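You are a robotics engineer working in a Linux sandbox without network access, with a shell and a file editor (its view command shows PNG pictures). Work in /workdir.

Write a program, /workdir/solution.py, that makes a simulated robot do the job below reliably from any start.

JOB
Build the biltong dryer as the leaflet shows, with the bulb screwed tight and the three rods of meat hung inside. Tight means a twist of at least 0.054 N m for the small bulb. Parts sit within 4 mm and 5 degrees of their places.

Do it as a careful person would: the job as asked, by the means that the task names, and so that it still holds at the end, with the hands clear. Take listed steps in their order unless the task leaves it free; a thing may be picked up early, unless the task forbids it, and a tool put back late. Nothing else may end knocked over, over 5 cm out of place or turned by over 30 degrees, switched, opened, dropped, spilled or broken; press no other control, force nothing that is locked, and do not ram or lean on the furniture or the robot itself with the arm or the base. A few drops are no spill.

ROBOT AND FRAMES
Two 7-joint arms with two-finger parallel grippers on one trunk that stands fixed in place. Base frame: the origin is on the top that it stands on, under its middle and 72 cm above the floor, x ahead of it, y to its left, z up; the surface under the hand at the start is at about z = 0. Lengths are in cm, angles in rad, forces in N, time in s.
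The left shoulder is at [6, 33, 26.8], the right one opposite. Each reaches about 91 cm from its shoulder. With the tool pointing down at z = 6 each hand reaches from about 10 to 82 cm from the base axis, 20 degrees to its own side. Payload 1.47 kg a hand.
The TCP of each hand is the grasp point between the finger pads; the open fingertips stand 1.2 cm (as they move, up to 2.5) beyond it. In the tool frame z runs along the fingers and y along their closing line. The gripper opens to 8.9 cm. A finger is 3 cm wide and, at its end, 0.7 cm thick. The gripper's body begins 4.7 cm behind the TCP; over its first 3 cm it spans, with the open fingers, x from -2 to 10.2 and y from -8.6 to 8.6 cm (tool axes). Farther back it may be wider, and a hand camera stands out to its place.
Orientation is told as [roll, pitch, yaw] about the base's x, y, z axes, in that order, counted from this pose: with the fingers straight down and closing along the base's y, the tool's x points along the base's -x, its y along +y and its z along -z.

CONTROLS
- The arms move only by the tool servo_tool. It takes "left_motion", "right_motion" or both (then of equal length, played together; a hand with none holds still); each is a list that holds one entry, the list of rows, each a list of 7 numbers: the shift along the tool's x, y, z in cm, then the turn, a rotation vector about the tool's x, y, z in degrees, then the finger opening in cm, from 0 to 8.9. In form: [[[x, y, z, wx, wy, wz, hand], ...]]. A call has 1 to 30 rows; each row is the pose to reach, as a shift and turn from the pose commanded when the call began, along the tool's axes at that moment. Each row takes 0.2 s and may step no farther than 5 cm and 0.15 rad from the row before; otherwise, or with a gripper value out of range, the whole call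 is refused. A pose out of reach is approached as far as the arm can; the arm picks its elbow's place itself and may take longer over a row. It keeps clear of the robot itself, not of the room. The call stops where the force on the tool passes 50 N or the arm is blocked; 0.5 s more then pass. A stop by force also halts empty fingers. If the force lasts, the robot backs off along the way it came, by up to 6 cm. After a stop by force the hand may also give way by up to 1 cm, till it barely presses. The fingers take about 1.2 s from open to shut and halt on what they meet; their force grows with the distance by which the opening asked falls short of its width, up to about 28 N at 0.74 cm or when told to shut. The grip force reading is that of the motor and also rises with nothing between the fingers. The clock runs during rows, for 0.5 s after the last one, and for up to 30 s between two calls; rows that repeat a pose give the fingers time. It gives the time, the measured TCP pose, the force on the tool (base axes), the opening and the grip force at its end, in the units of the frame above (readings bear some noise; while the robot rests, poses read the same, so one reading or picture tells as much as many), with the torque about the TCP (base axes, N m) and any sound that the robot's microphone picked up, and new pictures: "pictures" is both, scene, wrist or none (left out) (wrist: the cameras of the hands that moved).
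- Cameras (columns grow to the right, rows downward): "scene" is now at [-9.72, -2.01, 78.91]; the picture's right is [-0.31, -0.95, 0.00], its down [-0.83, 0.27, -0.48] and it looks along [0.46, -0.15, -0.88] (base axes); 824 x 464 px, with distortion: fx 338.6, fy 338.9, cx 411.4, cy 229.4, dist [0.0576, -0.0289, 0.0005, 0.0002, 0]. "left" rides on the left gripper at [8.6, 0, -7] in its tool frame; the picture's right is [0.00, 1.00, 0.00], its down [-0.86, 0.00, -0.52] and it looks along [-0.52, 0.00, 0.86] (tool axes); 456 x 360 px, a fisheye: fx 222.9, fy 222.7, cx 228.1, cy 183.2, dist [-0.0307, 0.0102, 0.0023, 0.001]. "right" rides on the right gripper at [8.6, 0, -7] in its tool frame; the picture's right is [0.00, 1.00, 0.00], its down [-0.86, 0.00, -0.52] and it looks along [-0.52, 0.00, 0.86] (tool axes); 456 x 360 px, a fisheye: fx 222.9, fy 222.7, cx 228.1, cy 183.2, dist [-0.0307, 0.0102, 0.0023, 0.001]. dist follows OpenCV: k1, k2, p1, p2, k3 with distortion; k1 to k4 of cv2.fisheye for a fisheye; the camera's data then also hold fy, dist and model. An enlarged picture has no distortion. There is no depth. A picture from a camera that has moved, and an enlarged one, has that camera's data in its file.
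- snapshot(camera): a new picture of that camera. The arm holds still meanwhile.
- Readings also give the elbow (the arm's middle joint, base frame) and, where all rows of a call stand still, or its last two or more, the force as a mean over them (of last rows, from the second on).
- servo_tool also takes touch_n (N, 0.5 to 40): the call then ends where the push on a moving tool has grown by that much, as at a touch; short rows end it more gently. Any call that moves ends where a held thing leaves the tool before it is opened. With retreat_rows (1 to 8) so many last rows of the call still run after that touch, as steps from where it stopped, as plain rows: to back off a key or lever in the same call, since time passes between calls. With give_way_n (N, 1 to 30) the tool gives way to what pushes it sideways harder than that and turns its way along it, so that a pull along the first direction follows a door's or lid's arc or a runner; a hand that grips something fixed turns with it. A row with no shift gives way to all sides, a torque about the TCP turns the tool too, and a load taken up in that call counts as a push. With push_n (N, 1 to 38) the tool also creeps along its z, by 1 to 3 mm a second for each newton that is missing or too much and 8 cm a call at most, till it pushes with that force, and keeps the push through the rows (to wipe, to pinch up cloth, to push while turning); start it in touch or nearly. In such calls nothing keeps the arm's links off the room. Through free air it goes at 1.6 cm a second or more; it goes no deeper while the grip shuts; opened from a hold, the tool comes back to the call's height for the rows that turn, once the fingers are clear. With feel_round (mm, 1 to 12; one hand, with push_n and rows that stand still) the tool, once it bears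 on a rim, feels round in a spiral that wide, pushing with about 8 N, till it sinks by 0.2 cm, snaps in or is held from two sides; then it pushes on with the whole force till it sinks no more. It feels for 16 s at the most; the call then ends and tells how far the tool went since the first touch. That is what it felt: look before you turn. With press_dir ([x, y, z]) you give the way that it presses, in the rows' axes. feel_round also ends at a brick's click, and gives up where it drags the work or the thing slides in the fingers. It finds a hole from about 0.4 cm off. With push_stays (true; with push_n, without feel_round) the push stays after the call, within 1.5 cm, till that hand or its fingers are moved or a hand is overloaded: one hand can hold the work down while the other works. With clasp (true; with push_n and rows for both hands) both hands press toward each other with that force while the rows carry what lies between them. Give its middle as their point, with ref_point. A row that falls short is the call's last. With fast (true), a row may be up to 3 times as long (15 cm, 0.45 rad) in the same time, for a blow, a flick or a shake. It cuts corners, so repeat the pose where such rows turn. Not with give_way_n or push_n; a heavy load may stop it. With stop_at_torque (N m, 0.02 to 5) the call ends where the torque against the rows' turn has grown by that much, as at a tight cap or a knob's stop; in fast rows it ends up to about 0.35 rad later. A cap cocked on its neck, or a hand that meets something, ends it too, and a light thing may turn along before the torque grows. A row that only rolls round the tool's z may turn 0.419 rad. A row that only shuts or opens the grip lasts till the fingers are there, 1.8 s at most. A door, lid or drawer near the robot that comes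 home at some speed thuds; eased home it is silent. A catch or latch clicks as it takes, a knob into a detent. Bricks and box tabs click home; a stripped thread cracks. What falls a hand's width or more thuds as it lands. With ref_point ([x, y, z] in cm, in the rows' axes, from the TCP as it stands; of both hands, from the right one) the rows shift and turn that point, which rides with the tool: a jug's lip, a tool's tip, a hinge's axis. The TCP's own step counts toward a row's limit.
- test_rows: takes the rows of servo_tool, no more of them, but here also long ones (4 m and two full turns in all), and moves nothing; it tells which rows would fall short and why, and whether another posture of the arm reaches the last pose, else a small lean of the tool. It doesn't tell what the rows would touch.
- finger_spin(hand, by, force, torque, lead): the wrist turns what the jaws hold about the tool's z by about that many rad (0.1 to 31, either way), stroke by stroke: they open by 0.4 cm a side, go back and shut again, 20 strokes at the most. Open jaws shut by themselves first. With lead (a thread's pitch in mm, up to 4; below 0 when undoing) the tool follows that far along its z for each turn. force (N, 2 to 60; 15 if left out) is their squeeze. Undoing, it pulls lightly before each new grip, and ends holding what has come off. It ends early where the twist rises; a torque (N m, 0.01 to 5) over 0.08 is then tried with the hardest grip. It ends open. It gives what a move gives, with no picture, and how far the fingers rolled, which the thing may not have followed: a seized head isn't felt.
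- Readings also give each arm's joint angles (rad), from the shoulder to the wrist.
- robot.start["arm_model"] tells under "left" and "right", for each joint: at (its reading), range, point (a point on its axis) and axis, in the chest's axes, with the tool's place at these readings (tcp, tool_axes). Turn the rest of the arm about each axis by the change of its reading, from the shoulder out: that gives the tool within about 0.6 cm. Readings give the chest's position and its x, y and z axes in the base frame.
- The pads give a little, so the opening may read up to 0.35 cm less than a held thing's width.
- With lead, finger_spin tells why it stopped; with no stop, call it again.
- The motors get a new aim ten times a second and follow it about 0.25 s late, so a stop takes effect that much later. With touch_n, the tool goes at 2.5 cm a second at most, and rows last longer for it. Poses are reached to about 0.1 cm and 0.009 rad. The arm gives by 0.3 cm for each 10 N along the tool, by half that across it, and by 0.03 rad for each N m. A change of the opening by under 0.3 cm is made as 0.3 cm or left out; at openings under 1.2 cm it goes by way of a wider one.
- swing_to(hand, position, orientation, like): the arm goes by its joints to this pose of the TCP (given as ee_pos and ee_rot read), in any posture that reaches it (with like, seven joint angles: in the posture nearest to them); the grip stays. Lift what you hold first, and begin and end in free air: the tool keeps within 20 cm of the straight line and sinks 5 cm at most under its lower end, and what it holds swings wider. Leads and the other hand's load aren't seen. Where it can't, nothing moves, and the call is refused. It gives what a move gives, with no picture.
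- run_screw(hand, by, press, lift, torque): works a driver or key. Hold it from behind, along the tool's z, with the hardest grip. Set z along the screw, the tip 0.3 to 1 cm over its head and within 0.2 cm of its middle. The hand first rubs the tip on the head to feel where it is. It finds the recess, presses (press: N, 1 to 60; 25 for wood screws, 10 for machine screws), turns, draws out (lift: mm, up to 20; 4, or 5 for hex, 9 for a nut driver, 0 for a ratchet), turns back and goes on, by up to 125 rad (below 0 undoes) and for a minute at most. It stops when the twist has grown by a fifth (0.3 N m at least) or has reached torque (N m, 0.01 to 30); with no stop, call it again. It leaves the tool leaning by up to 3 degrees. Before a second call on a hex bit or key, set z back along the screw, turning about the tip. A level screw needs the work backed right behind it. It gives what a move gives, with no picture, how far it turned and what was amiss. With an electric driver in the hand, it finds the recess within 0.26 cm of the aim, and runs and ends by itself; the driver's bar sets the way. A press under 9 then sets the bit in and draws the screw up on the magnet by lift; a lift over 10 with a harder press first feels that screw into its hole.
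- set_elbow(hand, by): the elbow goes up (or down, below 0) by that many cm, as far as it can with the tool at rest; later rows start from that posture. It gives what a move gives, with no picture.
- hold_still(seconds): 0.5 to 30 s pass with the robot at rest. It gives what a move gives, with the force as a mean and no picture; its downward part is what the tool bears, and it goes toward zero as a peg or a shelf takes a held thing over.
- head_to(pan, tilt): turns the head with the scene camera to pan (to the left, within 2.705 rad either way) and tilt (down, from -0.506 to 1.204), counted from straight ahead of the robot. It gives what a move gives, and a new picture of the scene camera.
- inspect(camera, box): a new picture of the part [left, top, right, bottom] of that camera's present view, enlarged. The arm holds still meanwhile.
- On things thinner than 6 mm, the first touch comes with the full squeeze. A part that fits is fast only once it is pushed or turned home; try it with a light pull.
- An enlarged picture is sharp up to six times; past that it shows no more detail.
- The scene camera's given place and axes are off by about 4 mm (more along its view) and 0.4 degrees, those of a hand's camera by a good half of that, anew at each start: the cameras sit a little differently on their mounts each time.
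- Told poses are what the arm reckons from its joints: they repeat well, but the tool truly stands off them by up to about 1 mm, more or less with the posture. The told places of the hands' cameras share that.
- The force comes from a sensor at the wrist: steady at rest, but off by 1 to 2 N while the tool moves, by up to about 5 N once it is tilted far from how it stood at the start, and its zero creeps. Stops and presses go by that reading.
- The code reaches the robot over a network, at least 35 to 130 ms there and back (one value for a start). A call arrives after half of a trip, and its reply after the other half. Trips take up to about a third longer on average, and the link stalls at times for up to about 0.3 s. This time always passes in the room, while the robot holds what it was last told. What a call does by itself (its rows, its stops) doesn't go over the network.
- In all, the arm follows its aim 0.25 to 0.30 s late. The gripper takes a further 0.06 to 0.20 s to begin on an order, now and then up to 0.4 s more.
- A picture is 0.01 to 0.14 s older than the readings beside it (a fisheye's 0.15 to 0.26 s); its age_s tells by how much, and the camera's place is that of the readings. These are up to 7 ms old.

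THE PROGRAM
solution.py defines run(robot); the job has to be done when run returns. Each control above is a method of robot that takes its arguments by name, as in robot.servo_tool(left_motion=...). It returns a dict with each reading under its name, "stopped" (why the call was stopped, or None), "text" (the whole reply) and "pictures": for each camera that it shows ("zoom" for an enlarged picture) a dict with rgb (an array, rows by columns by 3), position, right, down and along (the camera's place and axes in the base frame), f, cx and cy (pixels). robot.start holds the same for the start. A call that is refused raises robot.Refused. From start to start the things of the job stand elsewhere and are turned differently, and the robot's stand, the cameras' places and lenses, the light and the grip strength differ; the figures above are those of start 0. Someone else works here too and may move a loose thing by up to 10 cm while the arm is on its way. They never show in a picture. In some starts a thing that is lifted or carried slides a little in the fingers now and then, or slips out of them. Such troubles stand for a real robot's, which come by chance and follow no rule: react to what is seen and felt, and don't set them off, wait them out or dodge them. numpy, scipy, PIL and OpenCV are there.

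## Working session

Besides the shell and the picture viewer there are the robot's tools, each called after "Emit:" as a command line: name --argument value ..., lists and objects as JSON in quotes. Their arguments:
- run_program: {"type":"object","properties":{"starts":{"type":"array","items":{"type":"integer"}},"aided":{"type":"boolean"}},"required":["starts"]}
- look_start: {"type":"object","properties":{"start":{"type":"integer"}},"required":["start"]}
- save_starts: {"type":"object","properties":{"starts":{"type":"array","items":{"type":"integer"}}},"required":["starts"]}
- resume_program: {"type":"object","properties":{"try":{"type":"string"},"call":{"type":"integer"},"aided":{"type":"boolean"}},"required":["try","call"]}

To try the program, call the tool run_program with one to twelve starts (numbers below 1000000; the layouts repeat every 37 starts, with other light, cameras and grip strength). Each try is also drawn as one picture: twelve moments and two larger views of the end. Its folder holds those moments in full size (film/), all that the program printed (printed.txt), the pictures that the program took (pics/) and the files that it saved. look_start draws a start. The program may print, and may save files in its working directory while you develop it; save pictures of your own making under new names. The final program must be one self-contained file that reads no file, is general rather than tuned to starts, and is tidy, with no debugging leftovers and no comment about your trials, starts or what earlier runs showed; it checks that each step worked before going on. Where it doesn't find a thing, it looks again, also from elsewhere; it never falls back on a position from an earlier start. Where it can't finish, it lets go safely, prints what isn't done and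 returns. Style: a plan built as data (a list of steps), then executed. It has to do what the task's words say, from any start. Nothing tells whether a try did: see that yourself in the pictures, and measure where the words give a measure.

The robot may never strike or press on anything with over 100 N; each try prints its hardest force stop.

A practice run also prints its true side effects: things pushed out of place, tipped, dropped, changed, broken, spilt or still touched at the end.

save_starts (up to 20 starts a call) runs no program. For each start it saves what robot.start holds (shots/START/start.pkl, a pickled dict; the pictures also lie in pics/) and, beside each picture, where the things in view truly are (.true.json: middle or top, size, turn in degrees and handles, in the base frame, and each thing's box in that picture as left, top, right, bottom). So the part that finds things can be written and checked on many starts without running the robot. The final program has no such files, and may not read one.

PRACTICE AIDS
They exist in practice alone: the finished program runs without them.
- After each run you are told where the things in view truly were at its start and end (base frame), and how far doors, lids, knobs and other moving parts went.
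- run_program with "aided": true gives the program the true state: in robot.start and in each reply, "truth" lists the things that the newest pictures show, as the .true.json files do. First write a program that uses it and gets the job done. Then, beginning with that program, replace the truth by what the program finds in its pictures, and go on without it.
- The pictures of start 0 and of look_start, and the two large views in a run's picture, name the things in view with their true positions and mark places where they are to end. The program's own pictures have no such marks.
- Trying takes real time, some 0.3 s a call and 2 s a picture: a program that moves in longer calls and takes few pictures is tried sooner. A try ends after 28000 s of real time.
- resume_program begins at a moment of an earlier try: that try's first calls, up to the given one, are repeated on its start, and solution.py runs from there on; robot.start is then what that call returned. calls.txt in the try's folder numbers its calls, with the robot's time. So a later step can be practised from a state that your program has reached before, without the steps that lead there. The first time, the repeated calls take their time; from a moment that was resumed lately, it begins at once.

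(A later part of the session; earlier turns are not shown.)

View /workdir/runs/067_start151/film.png

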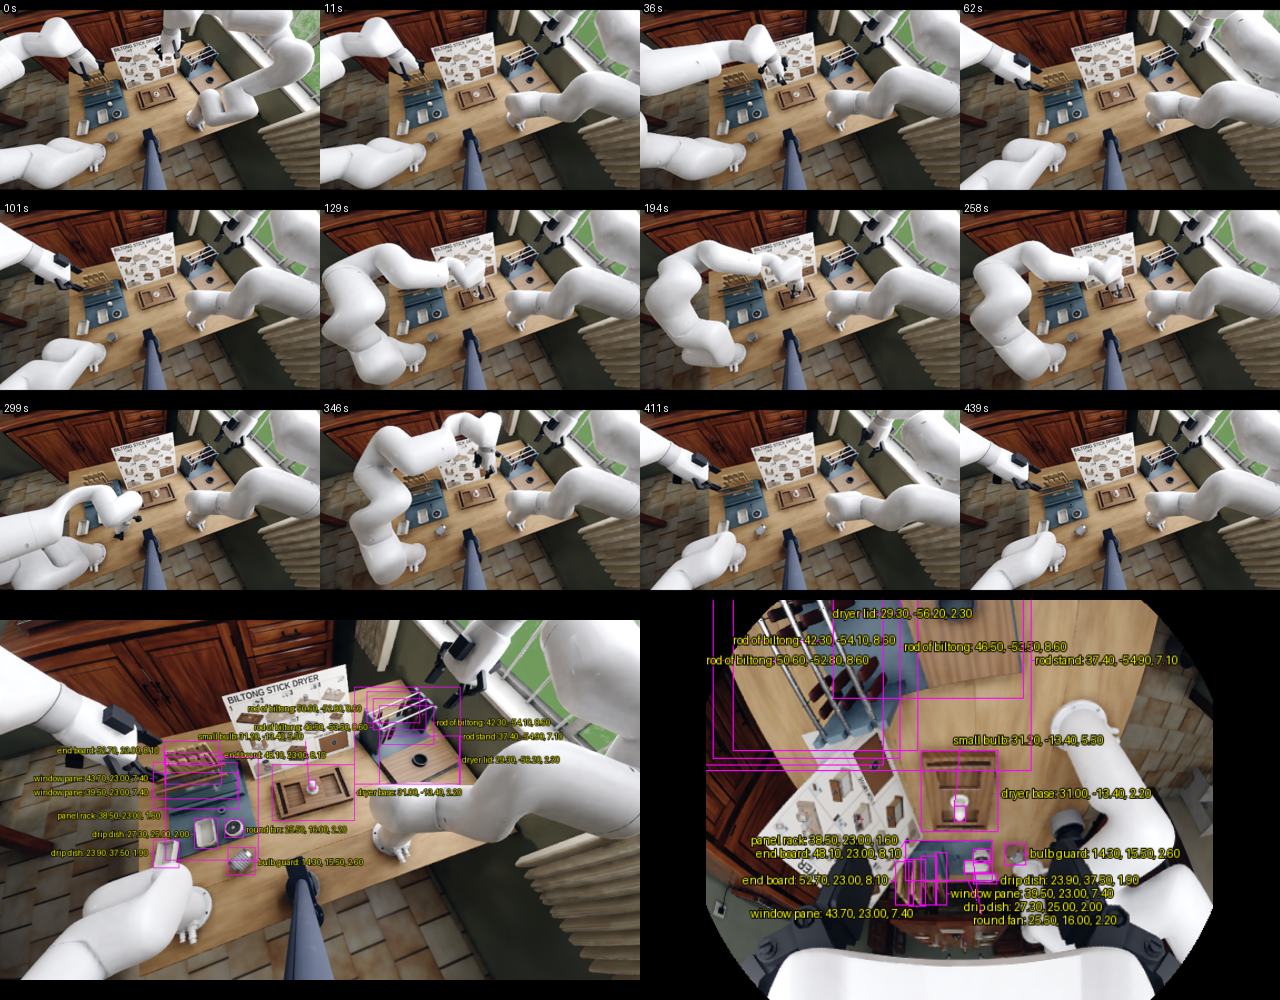

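View /workdir/runs/067_start152/film.png

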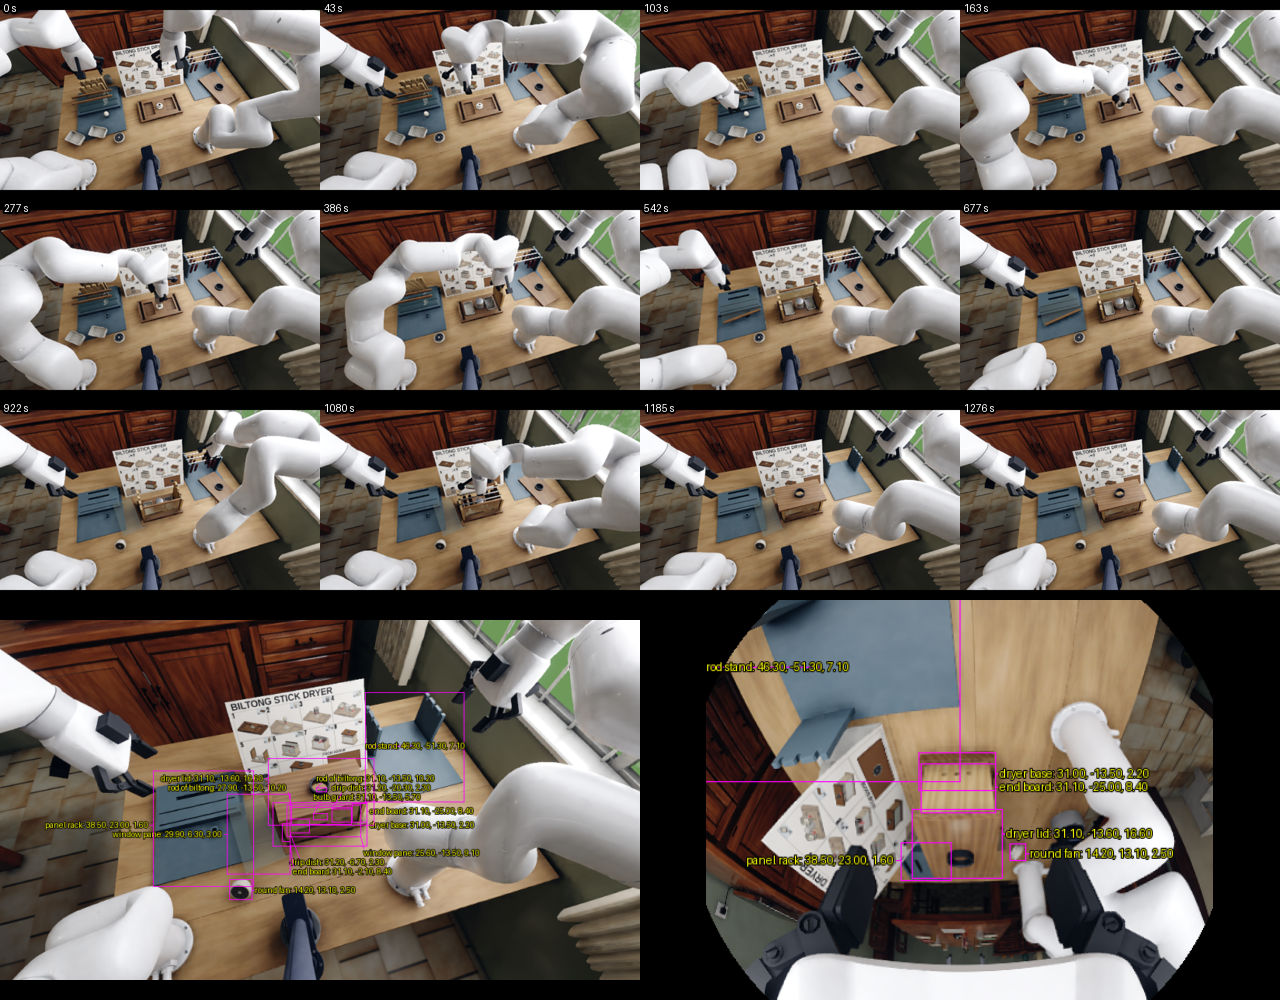

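```bash
cd /workdir && wc -l src/*.py && cat src/00_head.py src/10_poses.py src/20_shapes.py src/27_kit.py
```

```text
   22 src/00_head.py
   98 src/10_poses.py
  132 src/20_shapes.py
   57 src/25_gripper.py
  164 src/27_kit.py
  289 src/30_seeing.py
  209 src/40_hand.py
  139 src/45_kinds.py
  240 src/50_bench.py
  139 src/55_plan.py
  550 src/60_build.py
   13 src/90_run.py
 2052 total
"""Builds the biltong dryer. Lengths are in cm, angles in rad, forces in N."""
import copy
import functools
import itertools
import math
import time
from dataclasses import dataclass

import cv2
import numpy as np
from scipy import ndimage
from scipy.spatial import ConvexHull
from scipy.spatial.transform import Rotation

PI = math.pi
ROW_TURN = 0.14
OPEN = 8.9
PIXEL_ORIGIN = 0.25
FAINT_EDGE = 3.0
CLEAR_EDGE = 14.0


# ---------------------------------------------------------------- poses

def make_pose(position=(0, 0, 0), rotation=None):
    pose = np.eye(4)
    pose[:3, 3] = position
    if rotation is not None:
        pose[:3, :3] = rotation
    return pose


def shift(x=0.0, y=0.0, z=0.0):
    return make_pose((x, y, z))


def turn(x=0.0, y=0.0, z=0.0):
    return make_pose(rotation=Rotation.from_rotvec((x, y, z)).as_matrix())


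def inverse(pose):
    return np.linalg.inv(pose)


def apply(pose, points):
    return np.asarray(points, float) @ pose[:3, :3].T + pose[:3, 3]


def rotvec(pose):
    return Rotation.from_matrix(pose[:3, :3]).as_rotvec()


def nudged(pose, change):
    """The pose shifted by change[:3] and turned by change[3:], in its own axes."""
    return pose @ shift(*change[:3]) @ turn(*change[3:])


def difference(start, end):
    """The change that nudges start into end."""
    relative = inverse(start) @ end
    return np.r_[relative[:3, 3], rotvec(relative)]


def heading(pose):
    return math.atan2(pose[1, 0] - pose[0, 1], pose[0, 0] + pose[1, 1])


def tipped(pose):
    return pose[2, 2] < math.cos(0.1)


def upright(pose):
    return shift(*pose[:3, 3]) @ turn(z=heading(pose))


def wrap(angle):
    return (angle + PI) % (2 * PI) - PI


def unit(vectors):
    vectors = np.asarray(vectors, float)
    return vectors / np.maximum(np.linalg.norm(vectors, axis=-1, keepdims=True), 1e-9)


def distance(a, b):
    return float(np.linalg.norm(a[:3, 3] - b[:3, 3]))


def level_distance(a, b):
    return float(np.linalg.norm(a[:2, 3] - b[:2, 3]))


def separation(a, b, lever):
    """How far two poses are apart, a turn counting as at the end of that lever."""
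    return float(np.linalg.norm(difference(a, b) * np.repeat((1, lever), 3)))


def least_turned(poses, other):
    return min(poses, key=lambda pose: np.linalg.norm(difference(pose, other)[3:]))


def alignment(a, b):
    """The cosine between the z axes of two poses."""
    return float(a[:3, 2] @ b[:3, 2])


DOWN = make_pose(rotation=np.diag([-1.0, 1.0, -1.0]))


def tool_pose(position, yaw=0.0, lean=0.0):
    """Fingers down, turned by yaw, then leant about the closing line (above 0 the camera's side rises)."""
    return shift(*position) @ turn(z=yaw) @ turn(y=lean) @ DOWN


def straight(start, end, step):
    """Poses along the straight way from start to end, at most step cm apart."""
    change = difference(start, end)
    count = max(1, math.ceil(max(np.linalg.norm(change[:3]) / step, np.linalg.norm(change[3:]) / ROW_TURN)))
    return [nudged(start, change * (k + 1) / count) for k in range(count)]


# ---------------------------------------------------------------- shapes

SIDEWAYS, INWARD, AWAY, DOWNWARD = (1, 0), (-1, 1), (-1, 0.15), (0, -1)
WOOD, GREY, BLUE = (-0.5, -0.06), (-0.1, 0.06), (0.0, 0.4)


class Solid:
    """A convex lump, for hiding edges and for keeping clear."""

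    def __init__(self, corners, glass=False):
        self.glass = glass
        hull = ConvexHull(np.asarray(corners, float))
        self.planes = np.unique(hull.equations.round(5), axis=0)
        self.corners = hull.points[hull.vertices]
        self.facets = hull.points[hull.simplices]
        self.middle = (hull.min_bound + hull.max_bound) / 2
        self.radius = float(np.linalg.norm(hull.points - self.middle, axis=1).max())

    def gap(self, points):
        return (points @ self.planes[:, :3].T + self.planes[:, 3]).max(axis=-1)

    def hides(self, points, eye):
        at_points = points @ self.planes[:, :3].T + self.planes[:, 3] + 0.02
        at_eye = self.planes[:, :3] @ eye + self.planes[:, 3] + 0.02
        slope = at_eye - at_points
        crossing = -at_points / np.where(np.abs(slope) < 1e-9, 1e-9, slope)
        enters = np.where(slope < 0, crossing, 0).max(axis=1)
        leaves = np.where(slope >= 0, crossing, 1).min(axis=1)
        return (np.maximum(enters, 0) < np.minimum(leaves, 1)) & (at_eye.max() > 0)

    def skin(self, spacing=1.0):
        points = []
        for a, b, c in self.facets:
            count = math.ceil(max(map(np.linalg.norm, (b - a, c - a, c - b))) / (0.6 * spacing))
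            steps = np.array([(i, j) for i in range(count + 1) for j in range(count + 1 - i)]) / count
            points.append(a + steps @ np.array([b - a, c - a]))
        points = np.vstack([self.corners] + points)
        return points[np.unique((points / spacing).round(), axis=0, return_index=True)[1]]


def rectangle(half_x, half_y, z, x=0.0, y=0.0, corner=0.0):
    """The corners of a level rectangle, anticlockwise, rounded off if asked."""
    points = []
    for quarter, (side_x, side_y) in enumerate(((1, 1), (-1, 1), (-1, -1), (1, -1))):
        for angle in (quarter + np.linspace(0, 1, 4 if corner else 1)) * PI / 2:
            points.append((x + side_x * (half_x - corner) + corner * math.cos(angle),
                           y + side_y * (half_y - corner) + corner * math.sin(angle), z))
    return points


def circle(radius, z, count=24):
    return [(radius * math.cos(a), radius * math.sin(a), z) for a in np.arange(count) * 2 * PI / count]


def block(half_x, half_y, low, high, x=0.0, y=0.0, glass=False):
    return Solid(rectangle(half_x, half_y, low, x, y) + rectangle(half_x, half_y, high, x, y), glass)


class Shape:
    """A part's edges in short pieces, its round surfaces and its solids, in the part's own axes."""

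    def __init__(self, piece=0.8):
        self.piece = piece
        self.pieces = np.zeros((0, 9))
        self.cones = []
        self.solids = []
        self.patches = []

    def cut(self, start, end):
        count = max(1, round(np.linalg.norm(np.subtract(end, start)) / self.piece))
        half = np.subtract(end, start) / count / 2
        return np.array([np.r_[start + half * (2 * k + 1), half] for k in range(count)])

    def line(self, start, end, facing=(0, 0, 0)):
        """An edge; with facing, it shows only from that side."""
        self.pieces = np.vstack([self.pieces, [np.r_[row, unit(facing)] for row in self.cut(start, end)]])

    def loop(self, points, facing=None):
        """A closed edge; facing is (outward, upward) for a level, anticlockwise one."""
        for start, end in zip(points, points[1:] + points[:1]):
            outward = unit(np.cross(np.subtract(end, start), (0, 0, 1)))
            self.line(start, end, facing[0] * outward + (0, 0, facing[1]) if facing else (0, 0, 0))

    def ring(self, radius, z, facing=None):
        self.loop(circle(radius * 1.008, z, 24 if radius > 1 else 12), facing)

    def box(self, half_x, half_y, low, high, x=0.0, y=0.0):
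        lower, upper = rectangle(half_x, half_y, low, x, y), rectangle(half_x, half_y, high, x, y)
        self.loop(lower, SIDEWAYS)
        self.loop(upper)
        for start, end in zip(lower, upper):
            self.line(start, end)
        self.solids.append(Solid(lower + upper))

    def lathe(self, *profile, frame=np.eye(4)):
        """A convex round body about the frame's z, from (radius, z) pairs."""
        self.cones += [(frame, *pair) for pair in zip(profile, profile[1:])]
        self.solids.append(Solid(apply(frame, [point for radius, z in profile for point in circle(radius, z, 20)])))

    def paint(self, tint, points):
        """Points of the upper side whose colour lies in that range from warm to cool."""
        self.patches += [(tint, point) for point in points]

    def include(self, other, pose):
        pieces = (other.pieces.reshape(-1, 3) @ pose[:3, :3].T).reshape(-1, 9)
        self.pieces = np.vstack([self.pieces, pieces + np.r_[pose[:3, 3], np.zeros(6)]])
        self.cones += [(pose @ frame, *ends) for frame, *ends in other.cones]
        self.patches += [(tint, apply(pose, point)) for tint, point in other.patches]
        self.solids += [Solid(apply(pose, solid.corners), solid.glass) for solid in other.solids]

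    def edges(self, eye):
        """Middles and half spans of the pieces and outlines that face an eye."""
        facing = self.pieces[:, 6:]
        shows = ((unit(eye - self.pieces[:, :3]) * facing).sum(axis=1) > 0.12) | ~facing.any(axis=1)
        found = [self.pieces[shows, :6]]
        for frame, (r0, z0), (r1, z1) in self.cones:
            x, y, z = apply(inverse(frame), eye)
            cosine = (r0 + (r1 - r0) * (z - z0) / (z1 - z0)) / max(math.hypot(x, y), 1e-6)
            for side in (-1, 1) if abs(cosine) < 1 else ():
                spoke = frame @ turn(z=math.atan2(y, x) + side * math.acos(cosine))
                found.append(self.cut(*apply(spoke, [(r0, 0, z0), (r1, 0, z1)])))
        found = np.vstack(found)
        return found[:, :3], found[:, 3:]

    def skin(self):
        return np.vstack([solid.skin() for solid in self.solids])

    def corners(self):
        return np.vstack([solid.corners for solid in self.solids])

# ---------------------------------------------------------------- the kit's parts, each standing on z = 0

MAT = 0.7
DECK = 2.4
POCKET_Y, SLOT_Y, GROOVE, NOTCH = 6.8, 11.51, 5.5, 3.2
BOARD_TOP, NOTCH_DEPTH = 14.8, 1.4


def base_shape():
    shape = Shape(1.0)
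    shape.box(7.58, 13.4, 0.1, DECK)
    shape.solids = [block(7.58, 13.4, 0, DECK - 0.25)]
    for side in (-1, 1):
        for y, half_x, half_y in ((POCKET_Y, 4.575, 2.875), (SLOT_Y, 6.55, 0.635)):
            shape.loop(rectangle(half_x + 0.2, half_y + 0.2, DECK, y=side * y))
            shape.loop(rectangle(half_x, half_y, DECK - 0.22, y=side * y), INWARD)
    shape.lathe((2.22, DECK), (2.22, 2.8), (2.08, 3.0))
    shape.lathe((1.3, 3.0), (1.3, 4.4))
    for radius, z, facing in ((2.22, DECK, SIDEWAYS), (2.22, 2.8, None), (1.3, 4.4, None), (0.84, 4.4, None)):
        shape.ring(radius, z, facing)
    shape.paint(WOOD, rectangle(6, 2, DECK))
    shape.paint(GREY, circle(1.6, DECK + 0.6, 4))
    return shape


def bulb_shape():
    shape = Shape(0.4)
    shape.lathe((0.25, 0), (0.68, 0.3), (0.68, 1.35))
    shape.lathe((0.88, 1.35), (1.28, 2.05), (1.28, 3.85), (0.63, 4.9))
    for radius, z, facing in ((1.28, 2.05, SIDEWAYS), (1.28, 3.85, AWAY), (0.63, 4.9, (-1, -0.3))):
        shape.ring(radius, z, facing)
    shape.paint(GREY, circle(0.7, 4.0, 4))
    return shape


def guard_shape():
    shape = Shape(0.7)
    shape.lathe((2.57, 0), (2.57, 6.1), (2.28, 6.6))
    for radius, z, facing in ((2.57, 0, DOWNWARD), (2.4, 0, DOWNWARD), (2.57, 0.1, SIDEWAYS), (2.57, 1.2, SIDEWAYS),
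                              (2.57, 5.62, SIDEWAYS), (2.28, 6.6, None)):
        shape.ring(radius, z, facing)
    shape.paint(GREY, circle(1.0, 2.0, 3) + circle(1.2, 3.5, 4) + circle(1.2, 5.0, 4))
    return shape


def dish_shape():
    shape = Shape(0.8)
    shape.loop(rectangle(4.3, 2.6, 0, corner=0.6), (-1, -0.3))
    shape.loop(rectangle(4.5, 2.8, 0.4, corner=0.78), SIDEWAYS)
    shape.loop(rectangle(4.5, 2.8, 2.6, corner=0.78))
    shape.loop(rectangle(4.3, 2.6, 2.6, corner=0.58))
    shape.paint(GREY, rectangle(3.5, 1.8, 2.6) + rectangle(1.2, 1.8, 2.6))
    shape.solids = [block(4.3, 2.6, 0, 0.2), block(4.3, 2.6, 0.2, 2.6, glass=True)]
    for side in (-1, 1):
        shape.solids += [block(4.2, 0.1, 0, 2.6, y=side * 2.7), block(0.1, 2.5, 0, 2.6, x=side * 4.4)]
    return shape


def board_shape():
    """Its grooves face -x."""
    shape, top, seat = Shape(0.7), BOARD_TOP, BOARD_TOP - NOTCH_DEPTH
    for side in (-1, 1):
        inner, near, far, end = (side * y for y in (NOTCH + 0.74, GROOVE - 0.185, GROOVE + 0.185, 6.48))
        shape.loop([(0.6, inner, top), (0.6, end, top), (-0.6, end, top), (-0.6, far, top), (-0.06, far, top),
                    (-0.06, near, top), (-0.6, near, top), (-0.6, inner, top)])
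        shape.loop(rectangle(0.6, NOTCH / 2 - 0.74, top, y=side * NOTCH / 2))
        shape.solids += [block(0.6, NOTCH / 2 - 0.74, seat, top, y=side * NOTCH / 2),
                         block(0.6, abs(end - inner) / 2, seat, top, y=(end + inner) / 2)]
        for y in (near, far):
            shape.line((-0.6, y, 0), (-0.6, y, top), (-1, 0, 0))
        x = side * 0.6
        for y in (-6.48, 6.48):
            shape.line((x, y, 0), (x, y, top))
        for y in (-NOTCH, 0, NOTCH):
            notch = [(x, y + across, z) for across, z in ((-0.74, top), (-0.46, top - 0.45), (-0.46, seat),
                                                          (0.46, seat), (0.46, top - 0.45), (0.74, top))]
            for start, stop in zip(notch, notch[1:]):
                shape.line(start, stop, (side, 0, 0))
    shape.loop(rectangle(0.6, 6.48, 0), SIDEWAYS)
    shape.solids.append(block(0.6, 6.48, 0, seat))
    shape.paint(WOOD, [(0, y, top) for y in (-4.8, -1.6, 1.6, 4.8)])
    return shape


def pane_shape():
    shape = Shape(1.0)
    shape.box(0.4, 10.66, 11.92, 13.4)
    for side in (-1, 1):
        for y, half in ((10.66, 0.4), (11.35, 0.15)):
            for x in np.linspace(-half, half, 5)[:-1]:
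                shape.line((x, side * y, 13.4), (x + half / 2, side * y, 13.4))
        for x in (-0.15, 0.15):
            shape.line((x, side * 11.35, 0), (x, side * 11.35, 13.4), (0, side, 0))
        shape.line((0, side * 11.35, 0), (0, side * 11.35, 13.4), (0, -side, 0))
    shape.line((0, -11.35, 0), (0, 11.35, 0), (0, 0, 1))
    shape.paint(WOOD, [(0, y, 13.4) for y in (-9, -3, 3, 9)])
    shape.solids.append(block(0.15, 11.35, 0, 13.4, glass=True))
    return shape


ROD_AXIS = 9.6


def rod_shape():
    shape, frame = Shape(1.0), shift(z=ROD_AXIS) @ turn(x=PI / 2)
    shape.lathe((0.4, -12), (0.4, 12), frame=frame)
    for side in (-1, 1):
        for radius, y in ((0.4, 12), (0.5, 8.4), (0.5, 5.3)):
            shape.loop(list(apply(frame, circle(radius, side * y, 8))))
        shape.solids += [block(0.45, 0.95, 0, 8.0, y=side * y) for y in (5.3, 8.4)]
    shape.paint(GREY, [(0, y, ROD_AXIS) for y in (-9, -3, 3, 9)])
    return shape


def lid_shape():
    shape = Shape(1.0)
    shape.box(7.4, 13.0, 0, 1.6)
    shape.lathe((2.75, 1.6), (2.75, 3.2))
    for radius, z, facing in ((2.75, 1.6, SIDEWAYS), (2.75, 3.2, None), (2.33, 3.2, None)):
        shape.ring(radius, z, facing)
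    shape.paint(WOOD, rectangle(6, 11, 1.6) + rectangle(5, 4, 1.6))
    shape.paint((-0.1, 0.4), circle(2.2, 3.2, 8))
    return shape


def fan_shape():
    shape = Shape(0.7)
    shape.lathe((2.15, 0), (2.15, 1.35))
    shape.lathe((2.79, 1.35), (2.79, 2.85), (2.6, 3.0))
    for radius, z, facing in ((2.15, 0, SIDEWAYS), (2.15, 0, DOWNWARD), (2.79, 1.35, SIDEWAYS), (2.79, 1.35, DOWNWARD),
                              (2.79, 2.82, AWAY)):
        shape.ring(radius, z, facing)
    for radius in (2.42, 1.83, 1.4, 0.96, 0.57):
        shape.ring(radius, 3.0)
    shape.paint((-0.1, 0.15), circle(1.5, 3.0, 6))
    return shape


def rack_shape():
    shape = Shape(1.5)
    shape.box(16.2, 13.8, 0, MAT - 0.15)
    shape.box(8.45, 12.6, MAT - 0.15, 3.05, x=7.9)
    shape.solids.append(block(1.2, 1.2, MAT, 2.1, x=-4.4, y=-4.0))
    shape.paint(BLUE, rectangle(6, 12, MAT, x=-8) + rectangle(2, 6, MAT, x=-8) + rectangle(5, 10, 3.1, x=8))
    return shape


def stand_shape():
    shape = Shape(1.5)
    shape.box(16.25, 13.75, 0, MAT - 0.1, x=-0.15)
    for side in (-1, 1):
        shape.box(6.15, 0.6, MAT - 0.1, 14.05, x=9.15, y=side * SLOT_Y)
    shape.paint(BLUE, rectangle(2.1, SLOT_Y, 14.2, x=9.2) + rectangle(5, 1.5, MAT, x=9.2) + rectangle(6, 9, MAT, x=-4))
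    return shape


def leaflet_shape():
    shape = Shape(2.0)
    face = [(-9.6, 21.1, 0.2), (-9.6, -21.1, 0.2), (5.7, -21.1, 26.5), (5.7, 21.1, 26.5)]
    shape.loop(face)
    shape.paint(GREY, [(0.58 * z - 9.6, y, z) for z in (2, 13, 24) for y in range(-19, 20, 4)])
    shape.solids.append(Solid(face + rectangle(9.6, 21.1, 0)))
    return shape
```

```bash
cd /workdir && cat src/30_seeing.py
```

```text
# ---------------------------------------------------------------- fitting shapes to pictures

NEAR = (0.12, 0.08, 0.05, 0.03, 0.0, 0.0)
WIDE = (0.6, 0.45, 0.3, 0.2) + NEAR
FIXED = (0,) * 6
HOP = (0.3, 0.3, 0.4, 0.08, 0.08, 0.04)
PERFECT = 0.85


class Estimate:
    """A pose that a fit may adjust. Spread is its doubt along and about its own axes; 0 holds an axis fixed."""

    def __init__(self, pose, spread=FIXED):
        self.pose = pose
        self.doubt(spread)

    def doubt(self, spread):
        self.prior, self.spread = self.pose, np.array(spread, float)


class Body(Estimate):
    def __init__(self, shape, pose, spread=FIXED):
        super().__init__(pose, spread)
        self.shape = shape

    def placed(self):
        return [(self.pose, solid) for solid in self.shape.solids]


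class Picture:
    """The camera's true pose is the told one, corrected by its mount and by the slack of this one standpoint."""

    def __init__(self, data, mount, slack=None, screens=()):
        self.data, self.mount, self.screens = data, mount, list(screens)
        self.slack = slack or Estimate(np.eye(4))
        axes = Rotation.from_matrix(np.array([data['right'], data['down'], data['along']]).T).as_matrix()
        self.told = make_pose(data['position'], axes)
        self.rgb = np.asarray(data['rgb'], np.float32)
        self.smoothed = {}

    @property
    def pose(self):
        return self.told @ self.mount.pose @ self.slack.pose

    def pixels(self, local):
        """Pixels of points in the camera's axes."""
        data, depth = self.data, np.maximum(local[..., 2], 1e-3)
        x, y = local[..., 0] / depth, local[..., 1] / depth
        if data.get('model') == 'fisheye':
            radius = np.maximum(np.hypot(x, y), 1e-9)
            angle = np.arctan(radius)
            scale = angle * np.polyval(np.r_[data['dist'][::-1], 1], angle ** 2) / radius
            x, y = x * scale, y * scale
        elif data.get('model') == 'radial':
            k1, k2, p1, p2, k3 = data['dist']
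            square = np.minimum(x * x + y * y, 2.5)
            scale = np.polyval([k3, k2, k1, 1], square)
            x, y = (x * scale + 2 * p1 * x * y + p2 * (square + 2 * x * x),
                    y * scale + 2 * p2 * x * y + p1 * (square + 2 * y * y))
        columns, rows = data['f'] * x + data['cx'], data.get('fy', data['f']) * y + data['cy']
        return np.stack([columns, rows], axis=-1) - PIXEL_ORIGIN

    def project(self, points):
        return self.pixels(apply(inverse(self.pose), points))

    def within(self, pixels, margin=3):
        rows, columns = self.rgb.shape[:2]
        inside = ((pixels > margin) & (pixels < (columns - margin, rows - margin))).all(axis=-1)
        if self.data.get('model') == 'fisheye':
            inside &= np.linalg.norm(pixels - (self.data['cx'], self.data['cy']), axis=-1) < 0.49 * columns
        return inside

    def shows(self, points, solids=()):
        eye = self.pose[:3, 3]
        seen, rays = self.within(self.project(points)), unit(points - eye)
        for pose, solid in itertools.chain(self.screens, solids):
            middle = apply(pose, solid.middle) - eye
            near = np.flatnonzero(seen & ((rays @ middle) ** 2 > middle @ middle - solid.radius ** 2))
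            if len(near) and not solid.glass:
                back = inverse(pose)
                seen[near] = ~solid.hides(apply(back, points[near]), apply(back, eye))
        return seen

    def sample(self, pixels, blur=0.6):
        blur = round(blur * 2) / 2
        if blur not in self.smoothed:
            self.smoothed[blur] = cv2.GaussianBlur(self.rgb, (0, 0), blur)
        grid = pixels.reshape(len(pixels), -1, 2).astype(np.float32)
        values = cv2.remap(self.smoothed[blur], grid, None, cv2.INTER_LINEAR, borderMode=cv2.BORDER_REPLICATE)
        return values.reshape(*pixels.shape[:-1], 3)


class Trace:
    """The edge pieces of one body in one picture, and how they move across themselves with the poses."""

    def __init__(self, body, picture, solids):
        self.body, self.picture = body, picture
        to_camera = inverse(picture.pose) @ body.pose
        middles, halves = body.shape.edges(inverse(to_camera)[:3, 3])
        span = picture.project(apply(body.pose, middles + halves)) - picture.project(apply(body.pose, middles - halves))
        keep = picture.shows(apply(body.pose, middles), solids) & (np.linalg.norm(span, axis=1) > 1.2)
        self.points, self.span = middles[keep], span[keep]
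        local = apply(to_camera, self.points)
        self.pixels = picture.pixels(local)
        self.normal = unit(self.span[:, ::-1] * (1, -1))
        slope = np.stack([((picture.pixels(local + step) - self.pixels) * self.normal).sum(axis=1)
                          for step in np.eye(3) * 1e-3], axis=1) / 1e-3
        own = slope @ to_camera[:3, :3]
        self.by_body = np.hstack([own, np.cross(self.points, own)])
        self.by_camera = -np.hstack([slope, np.cross(local, slope)])
        self.scale = np.linalg.norm(slope, axis=1)
        self.noise = np.hypot(0.35, 0.025 * self.scale)

    def profiles(self, reach, step):
        """Offsets across the pieces (px) and the picture's edge strength there, from 0 to 1."""
        count = math.ceil(reach / step) + 2
        offsets = np.arange(-count, count + 1) * step
        along = np.linspace(-0.4, 0.4, 7)[None, None, :, None] * self.span[:, None, None, :]
        across = offsets[None, :, None, None] * self.normal[:, None, None, :]
        colour = self.picture.sample(self.pixels[:, None, None, :] + across + along, max(0.6, 0.7 * step)).mean(axis=2)
        change = np.linalg.norm(colour[:, 2:] - colour[:, :-2], axis=2) / (2 * step) * max(1.0, step)
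        change *= 160 / (colour[:, 1:-1].mean(axis=2) + 60)
        return offsets[1:-1], change ** 2 / (change ** 2 + FAINT_EDGE ** 2) * (0.75 + 0.25 * change / (change + 25))

    def match(self, reach):
        """For each piece the offset (px) of the likeliest edge within about reach cm, and its strength."""
        width = np.maximum(reach * self.scale, 2 * self.noise)
        step = max(0.5, float(np.median(width)) / 8)
        offsets, strength = self.profiles(2 * float(np.percentile(width, 80)), step)
        before, at, after = strength[:, :-2], strength[:, 1:-1], strength[:, 2:]
        peak = (at >= before) & (at > after)
        place = offsets[1:-1] + step * 0.5 * (before - after) / np.minimum(before - 2 * at + after, -1e-9)
        best = np.argmax(peak * at * np.exp(-0.5 * (np.where(peak, place, 0) / width[:, None]) ** 2), axis=1)
        rows = np.arange(len(best))
        return np.where(peak, place, 0)[rows, best], (peak * at)[rows, best], width


def traces(bodies, pictures, scenery=()):
    solids = [entry for body in (*bodies, *scenery) for entry in body.placed()]
    found = [Trace(body, picture, solids) for body in bodies for picture in pictures]
    return [trace for trace in found if len(trace.points)]


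def adjust(bodies, pictures, scenery=(), reaches=NEAR):
    """Moves every free estimate so that the bodies' edges lie on the pictures' edges."""
    free = {id(e): e for e in (*bodies, *(p.mount for p in pictures), *(p.slack for p in pictures)) if e.spread.any()}
    column = {key: 6 * k for k, key in enumerate(free)}
    if not free:
        return
    stiffness = np.concatenate([1 / np.maximum(e.spread, 1e-6) ** 2 for e in free.values()])
    for reach in reaches:
        equations = []
        for trace in traces(bodies, pictures, scenery):
            slope = np.zeros((len(trace.points), len(stiffness)))
            for estimate, part in ((trace.body, trace.by_body), (trace.picture.mount, trace.by_camera),
                                   (trace.picture.slack, trace.by_camera)):
                if id(estimate) in column:
                    slope[:, column[id(estimate)]:column[id(estimate)] + 6] = part
            equations.append((slope, *trace.match(reach), trace.noise))
        if not equations:
            return
        slope, offset, strength, width, noise = map(np.concatenate, zip(*equations))
        pull = np.concatenate([difference(e.pose, e.prior) for e in free.values()])
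        change = np.zeros(len(stiffness))
        for tight in (1.0, 0.7, 0.5, 0.5):
            miss = (offset - slope @ change) / np.maximum(width * tight, noise)
            weight = strength / (1 + miss ** 2 / 2) ** 2 / (2 * noise) ** 2
            change = np.linalg.solve(slope.T @ (slope * weight[:, None]) + np.diag(stiffness),
                                     slope.T @ (weight * offset) + stiffness * pull)
        for key, estimate in free.items():
            estimate.pose = nudged(estimate.pose, change[column[key]:column[key] + 6])


def support(body, pictures, scenery=()):
    """The share of the body's edge pieces in view that lie on an edge, and their number."""
    hits = []
    for trace in traces([body], pictures, scenery):
        offset, strength, _ = trace.match(0.0)
        hits += list((np.abs(offset) < 1.6 * trace.noise) & (strength > 0.35))
    return (float(np.mean(hits)) if hits else 0.0), len(hits)


def likely_changes(found, spans, count):
    """The changes within the spans that put most pieces on edges, best first."""
    steps = 11 if np.count_nonzero(spans) > 2 else 16
    axes = [np.linspace(-span, span, 2 * steps + 1) if span else [0.0] for span in spans]
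    grid = np.stack(np.meshgrid(*axes, indexing='ij'), axis=-1)
    score = np.zeros(grid.shape[:-1])
    for trace in found:
        slope = trace.by_body
        travel = np.abs(slope) @ spans
        step = max(0.7, float(np.median(travel)) / steps / 3)
        offsets, strength = trace.profiles(min(float(travel.max()), 60 * step), step)
        strength = ndimage.uniform_filter1d(ndimage.maximum_filter1d(strength, 3, axis=1), 3, axis=1)
        moved = grid.astype(np.float32) @ slope.T.astype(np.float32)
        index = np.clip(np.rint((moved - offsets[0]) / step), 0, len(offsets) - 1)
        score += strength[np.arange(len(slope)), index.astype(int)].sum(axis=-1)
    peaks = np.flatnonzero(score == ndimage.maximum_filter(score, 3))
    return grid.reshape(-1, 6)[peaks[np.argsort(-score.ravel()[peaks])[:count]]]


def locate(body, pictures, spans, scenery=(), tries=3, hops=16):
    """Searches round the body's pose, up to the spans along its own axes, and fits it. From the best fit it hops
    about at random, so as not to stay on the wrong one of two edges that run close together. Returns the support."""
    spans, start, dice = np.array(spans, float), body.pose, np.random.default_rng(0)

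    def fit(pose, reaches):
        body.pose = pose
        adjust([body], pictures, scenery, reaches)
        share, pieces = support(body, pictures, scenery)
        share *= pieces / (pieces + 12)
        moved = np.abs(difference(start, body.pose))[spans > 0] / spans[spans > 0]
        return share - 0.04 * min(1.0, np.linalg.norm(moved)), share, body.pose

    found = traces([body], pictures, scenery)
    changes = likely_changes(found, spans, tries) if found else []
    best = max((fit(nudged(start, change), NEAR) for change in (np.zeros(6), *changes)), key=lambda result: result[0])
    for _ in range(hops):
        if best[1] < PERFECT:
            result = fit(nudged(best[2], dice.normal(size=6) * np.minimum(body.spread, HOP)), WIDE[2:])
            best = result if result[0] > best[0] + 0.015 else best
    _, share, body.pose = best
    return share


class TopView:
    """The pictures laid on the level z: their colours, and their edges as strength and twice the direction."""

    def __init__(self, pictures, solids, xs, ys, z):
        points = np.stack(np.broadcast_arrays(xs[:, None], ys[None, :], z), axis=-1)
        self.layers, self.views, edges = [], np.full(points.shape[:2], 0.5), 0j
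        for picture in pictures:
            rays = picture.pose[:3, 3] - points
            seen = unit(rays)[..., 2] > 0.55
            seen[seen] = picture.shows(points[seen], solids)
            if seen.any():
                per_cell = picture.data['f'] * (xs[1] - xs[0]) / np.median(np.linalg.norm(rays[seen], axis=1))
                colour = picture.sample(picture.project(points), max(0.6, 0.4 * per_cell))
                along_x, along_y = np.gradient(colour, axis=(0, 1))
                change = ((along_y - 1j * along_x) ** 2).sum(axis=2) * (160 / (colour.mean(axis=2) + 60)) ** 2
                edges = edges + seen * change / (np.abs(change) + CLEAR_EDGE ** 2)
                cool = (colour[..., 2] - colour[..., 0]) / (colour[..., 2] + colour[..., 0] + 10)
                self.layers.append((seen, cool[seen]))
                self.views += seen
        self.edges = (edges / self.views).astype(np.complex64)

    def tinted(self, tint):
        inside = np.zeros(self.views.shape)
        for seen, cool in self.layers:
            inside[seen] += np.clip(0.5 + np.minimum(cool - tint[0], tint[1] - cool) / 0.06, 0, 1)
        return (inside / self.views).astype(np.float32)


def search(shape, pictures, scenery, area, floor, turns, attitudes=()):
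    """Scores and poses at which the shape's upper side fits the pictures best, upright or in one of the attitudes.
    Upright, it repeats so often in a full turn."""
    radius = max(np.linalg.norm(apply(attitude, shape.corners)[:, :2], axis=1).max()
                 for attitude in (np.eye(4), *attitudes))
    cell = 0.3 if radius < 8 else 0.5
    rim = math.ceil(radius / cell) + 1
    xs, ys = (np.arange(low - rim * cell, high + rim * cell, cell) for low, high in area)
    rows, columns = len(xs) - 2 * rim, len(ys) - 2 * rim
    solids = [entry for body in scenery for entry in body.placed()]
    view = functools.cache(lambda z: TopView(pictures, solids, xs, ys, floor + z))
    tinted = functools.cache(lambda z, tint: view(z).tinted(tint))

    def under(field, point, spin):
        place = complex(*point[:2]) * spin / cell
        return field[rim + round(place.real):, rim + round(place.imag):][:rows, :columns]

    def spots(attitude, repeats, count):
        middles, halves = shape.edges(apply(inverse(attitude), (0, 0, 1e4)))
        middles, halves = apply(attitude, middles), unit(halves @ attitude[:3, :3].T)
        level = np.abs(halves[:, 2]) < 0.8
        pieces = list(zip(middles[level], unit(halves[level, :2]) @ (1, 1j)))
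        patches = [(tint, apply(attitude, point)) for tint, point in shape.patches]
        best, best_yaw = np.zeros((rows, columns)), np.zeros((rows, columns))
        for yaw in np.arange(0, 2 * PI / repeats, 1.5 * cell / radius) if repeats else [0.0]:
            spin = np.exp(1j * yaw)
            edges = sum(under(view(round(2 * point[2]) / 2).edges, point, spin)
                        * complex(direction * spin).conjugate() ** 2 for point, direction in pieces).real / len(pieces)
            colours = sum(under(tinted(round(point[2]), tint), point, spin) for tint, point in patches) / len(patches)
            best_yaw[edges * colours > best] = yaw
            best = np.maximum(best, edges * colours)
        peaks = np.argwhere((best == ndimage.maximum_filter(best, 7)) & (best > 0))
        return [(best[i, j], shift(xs[rim + i], ys[rim + j], floor) @ turn(z=best_yaw[i, j]) @ attitude)
                for i, j in sorted(peaks, key=lambda peak: -best[tuple(peak)])[:count]]

    return spots(np.eye(4), turns, 10) + [spot for attitude in attitudes for spot in spots(attitude, 1, 2)]
```

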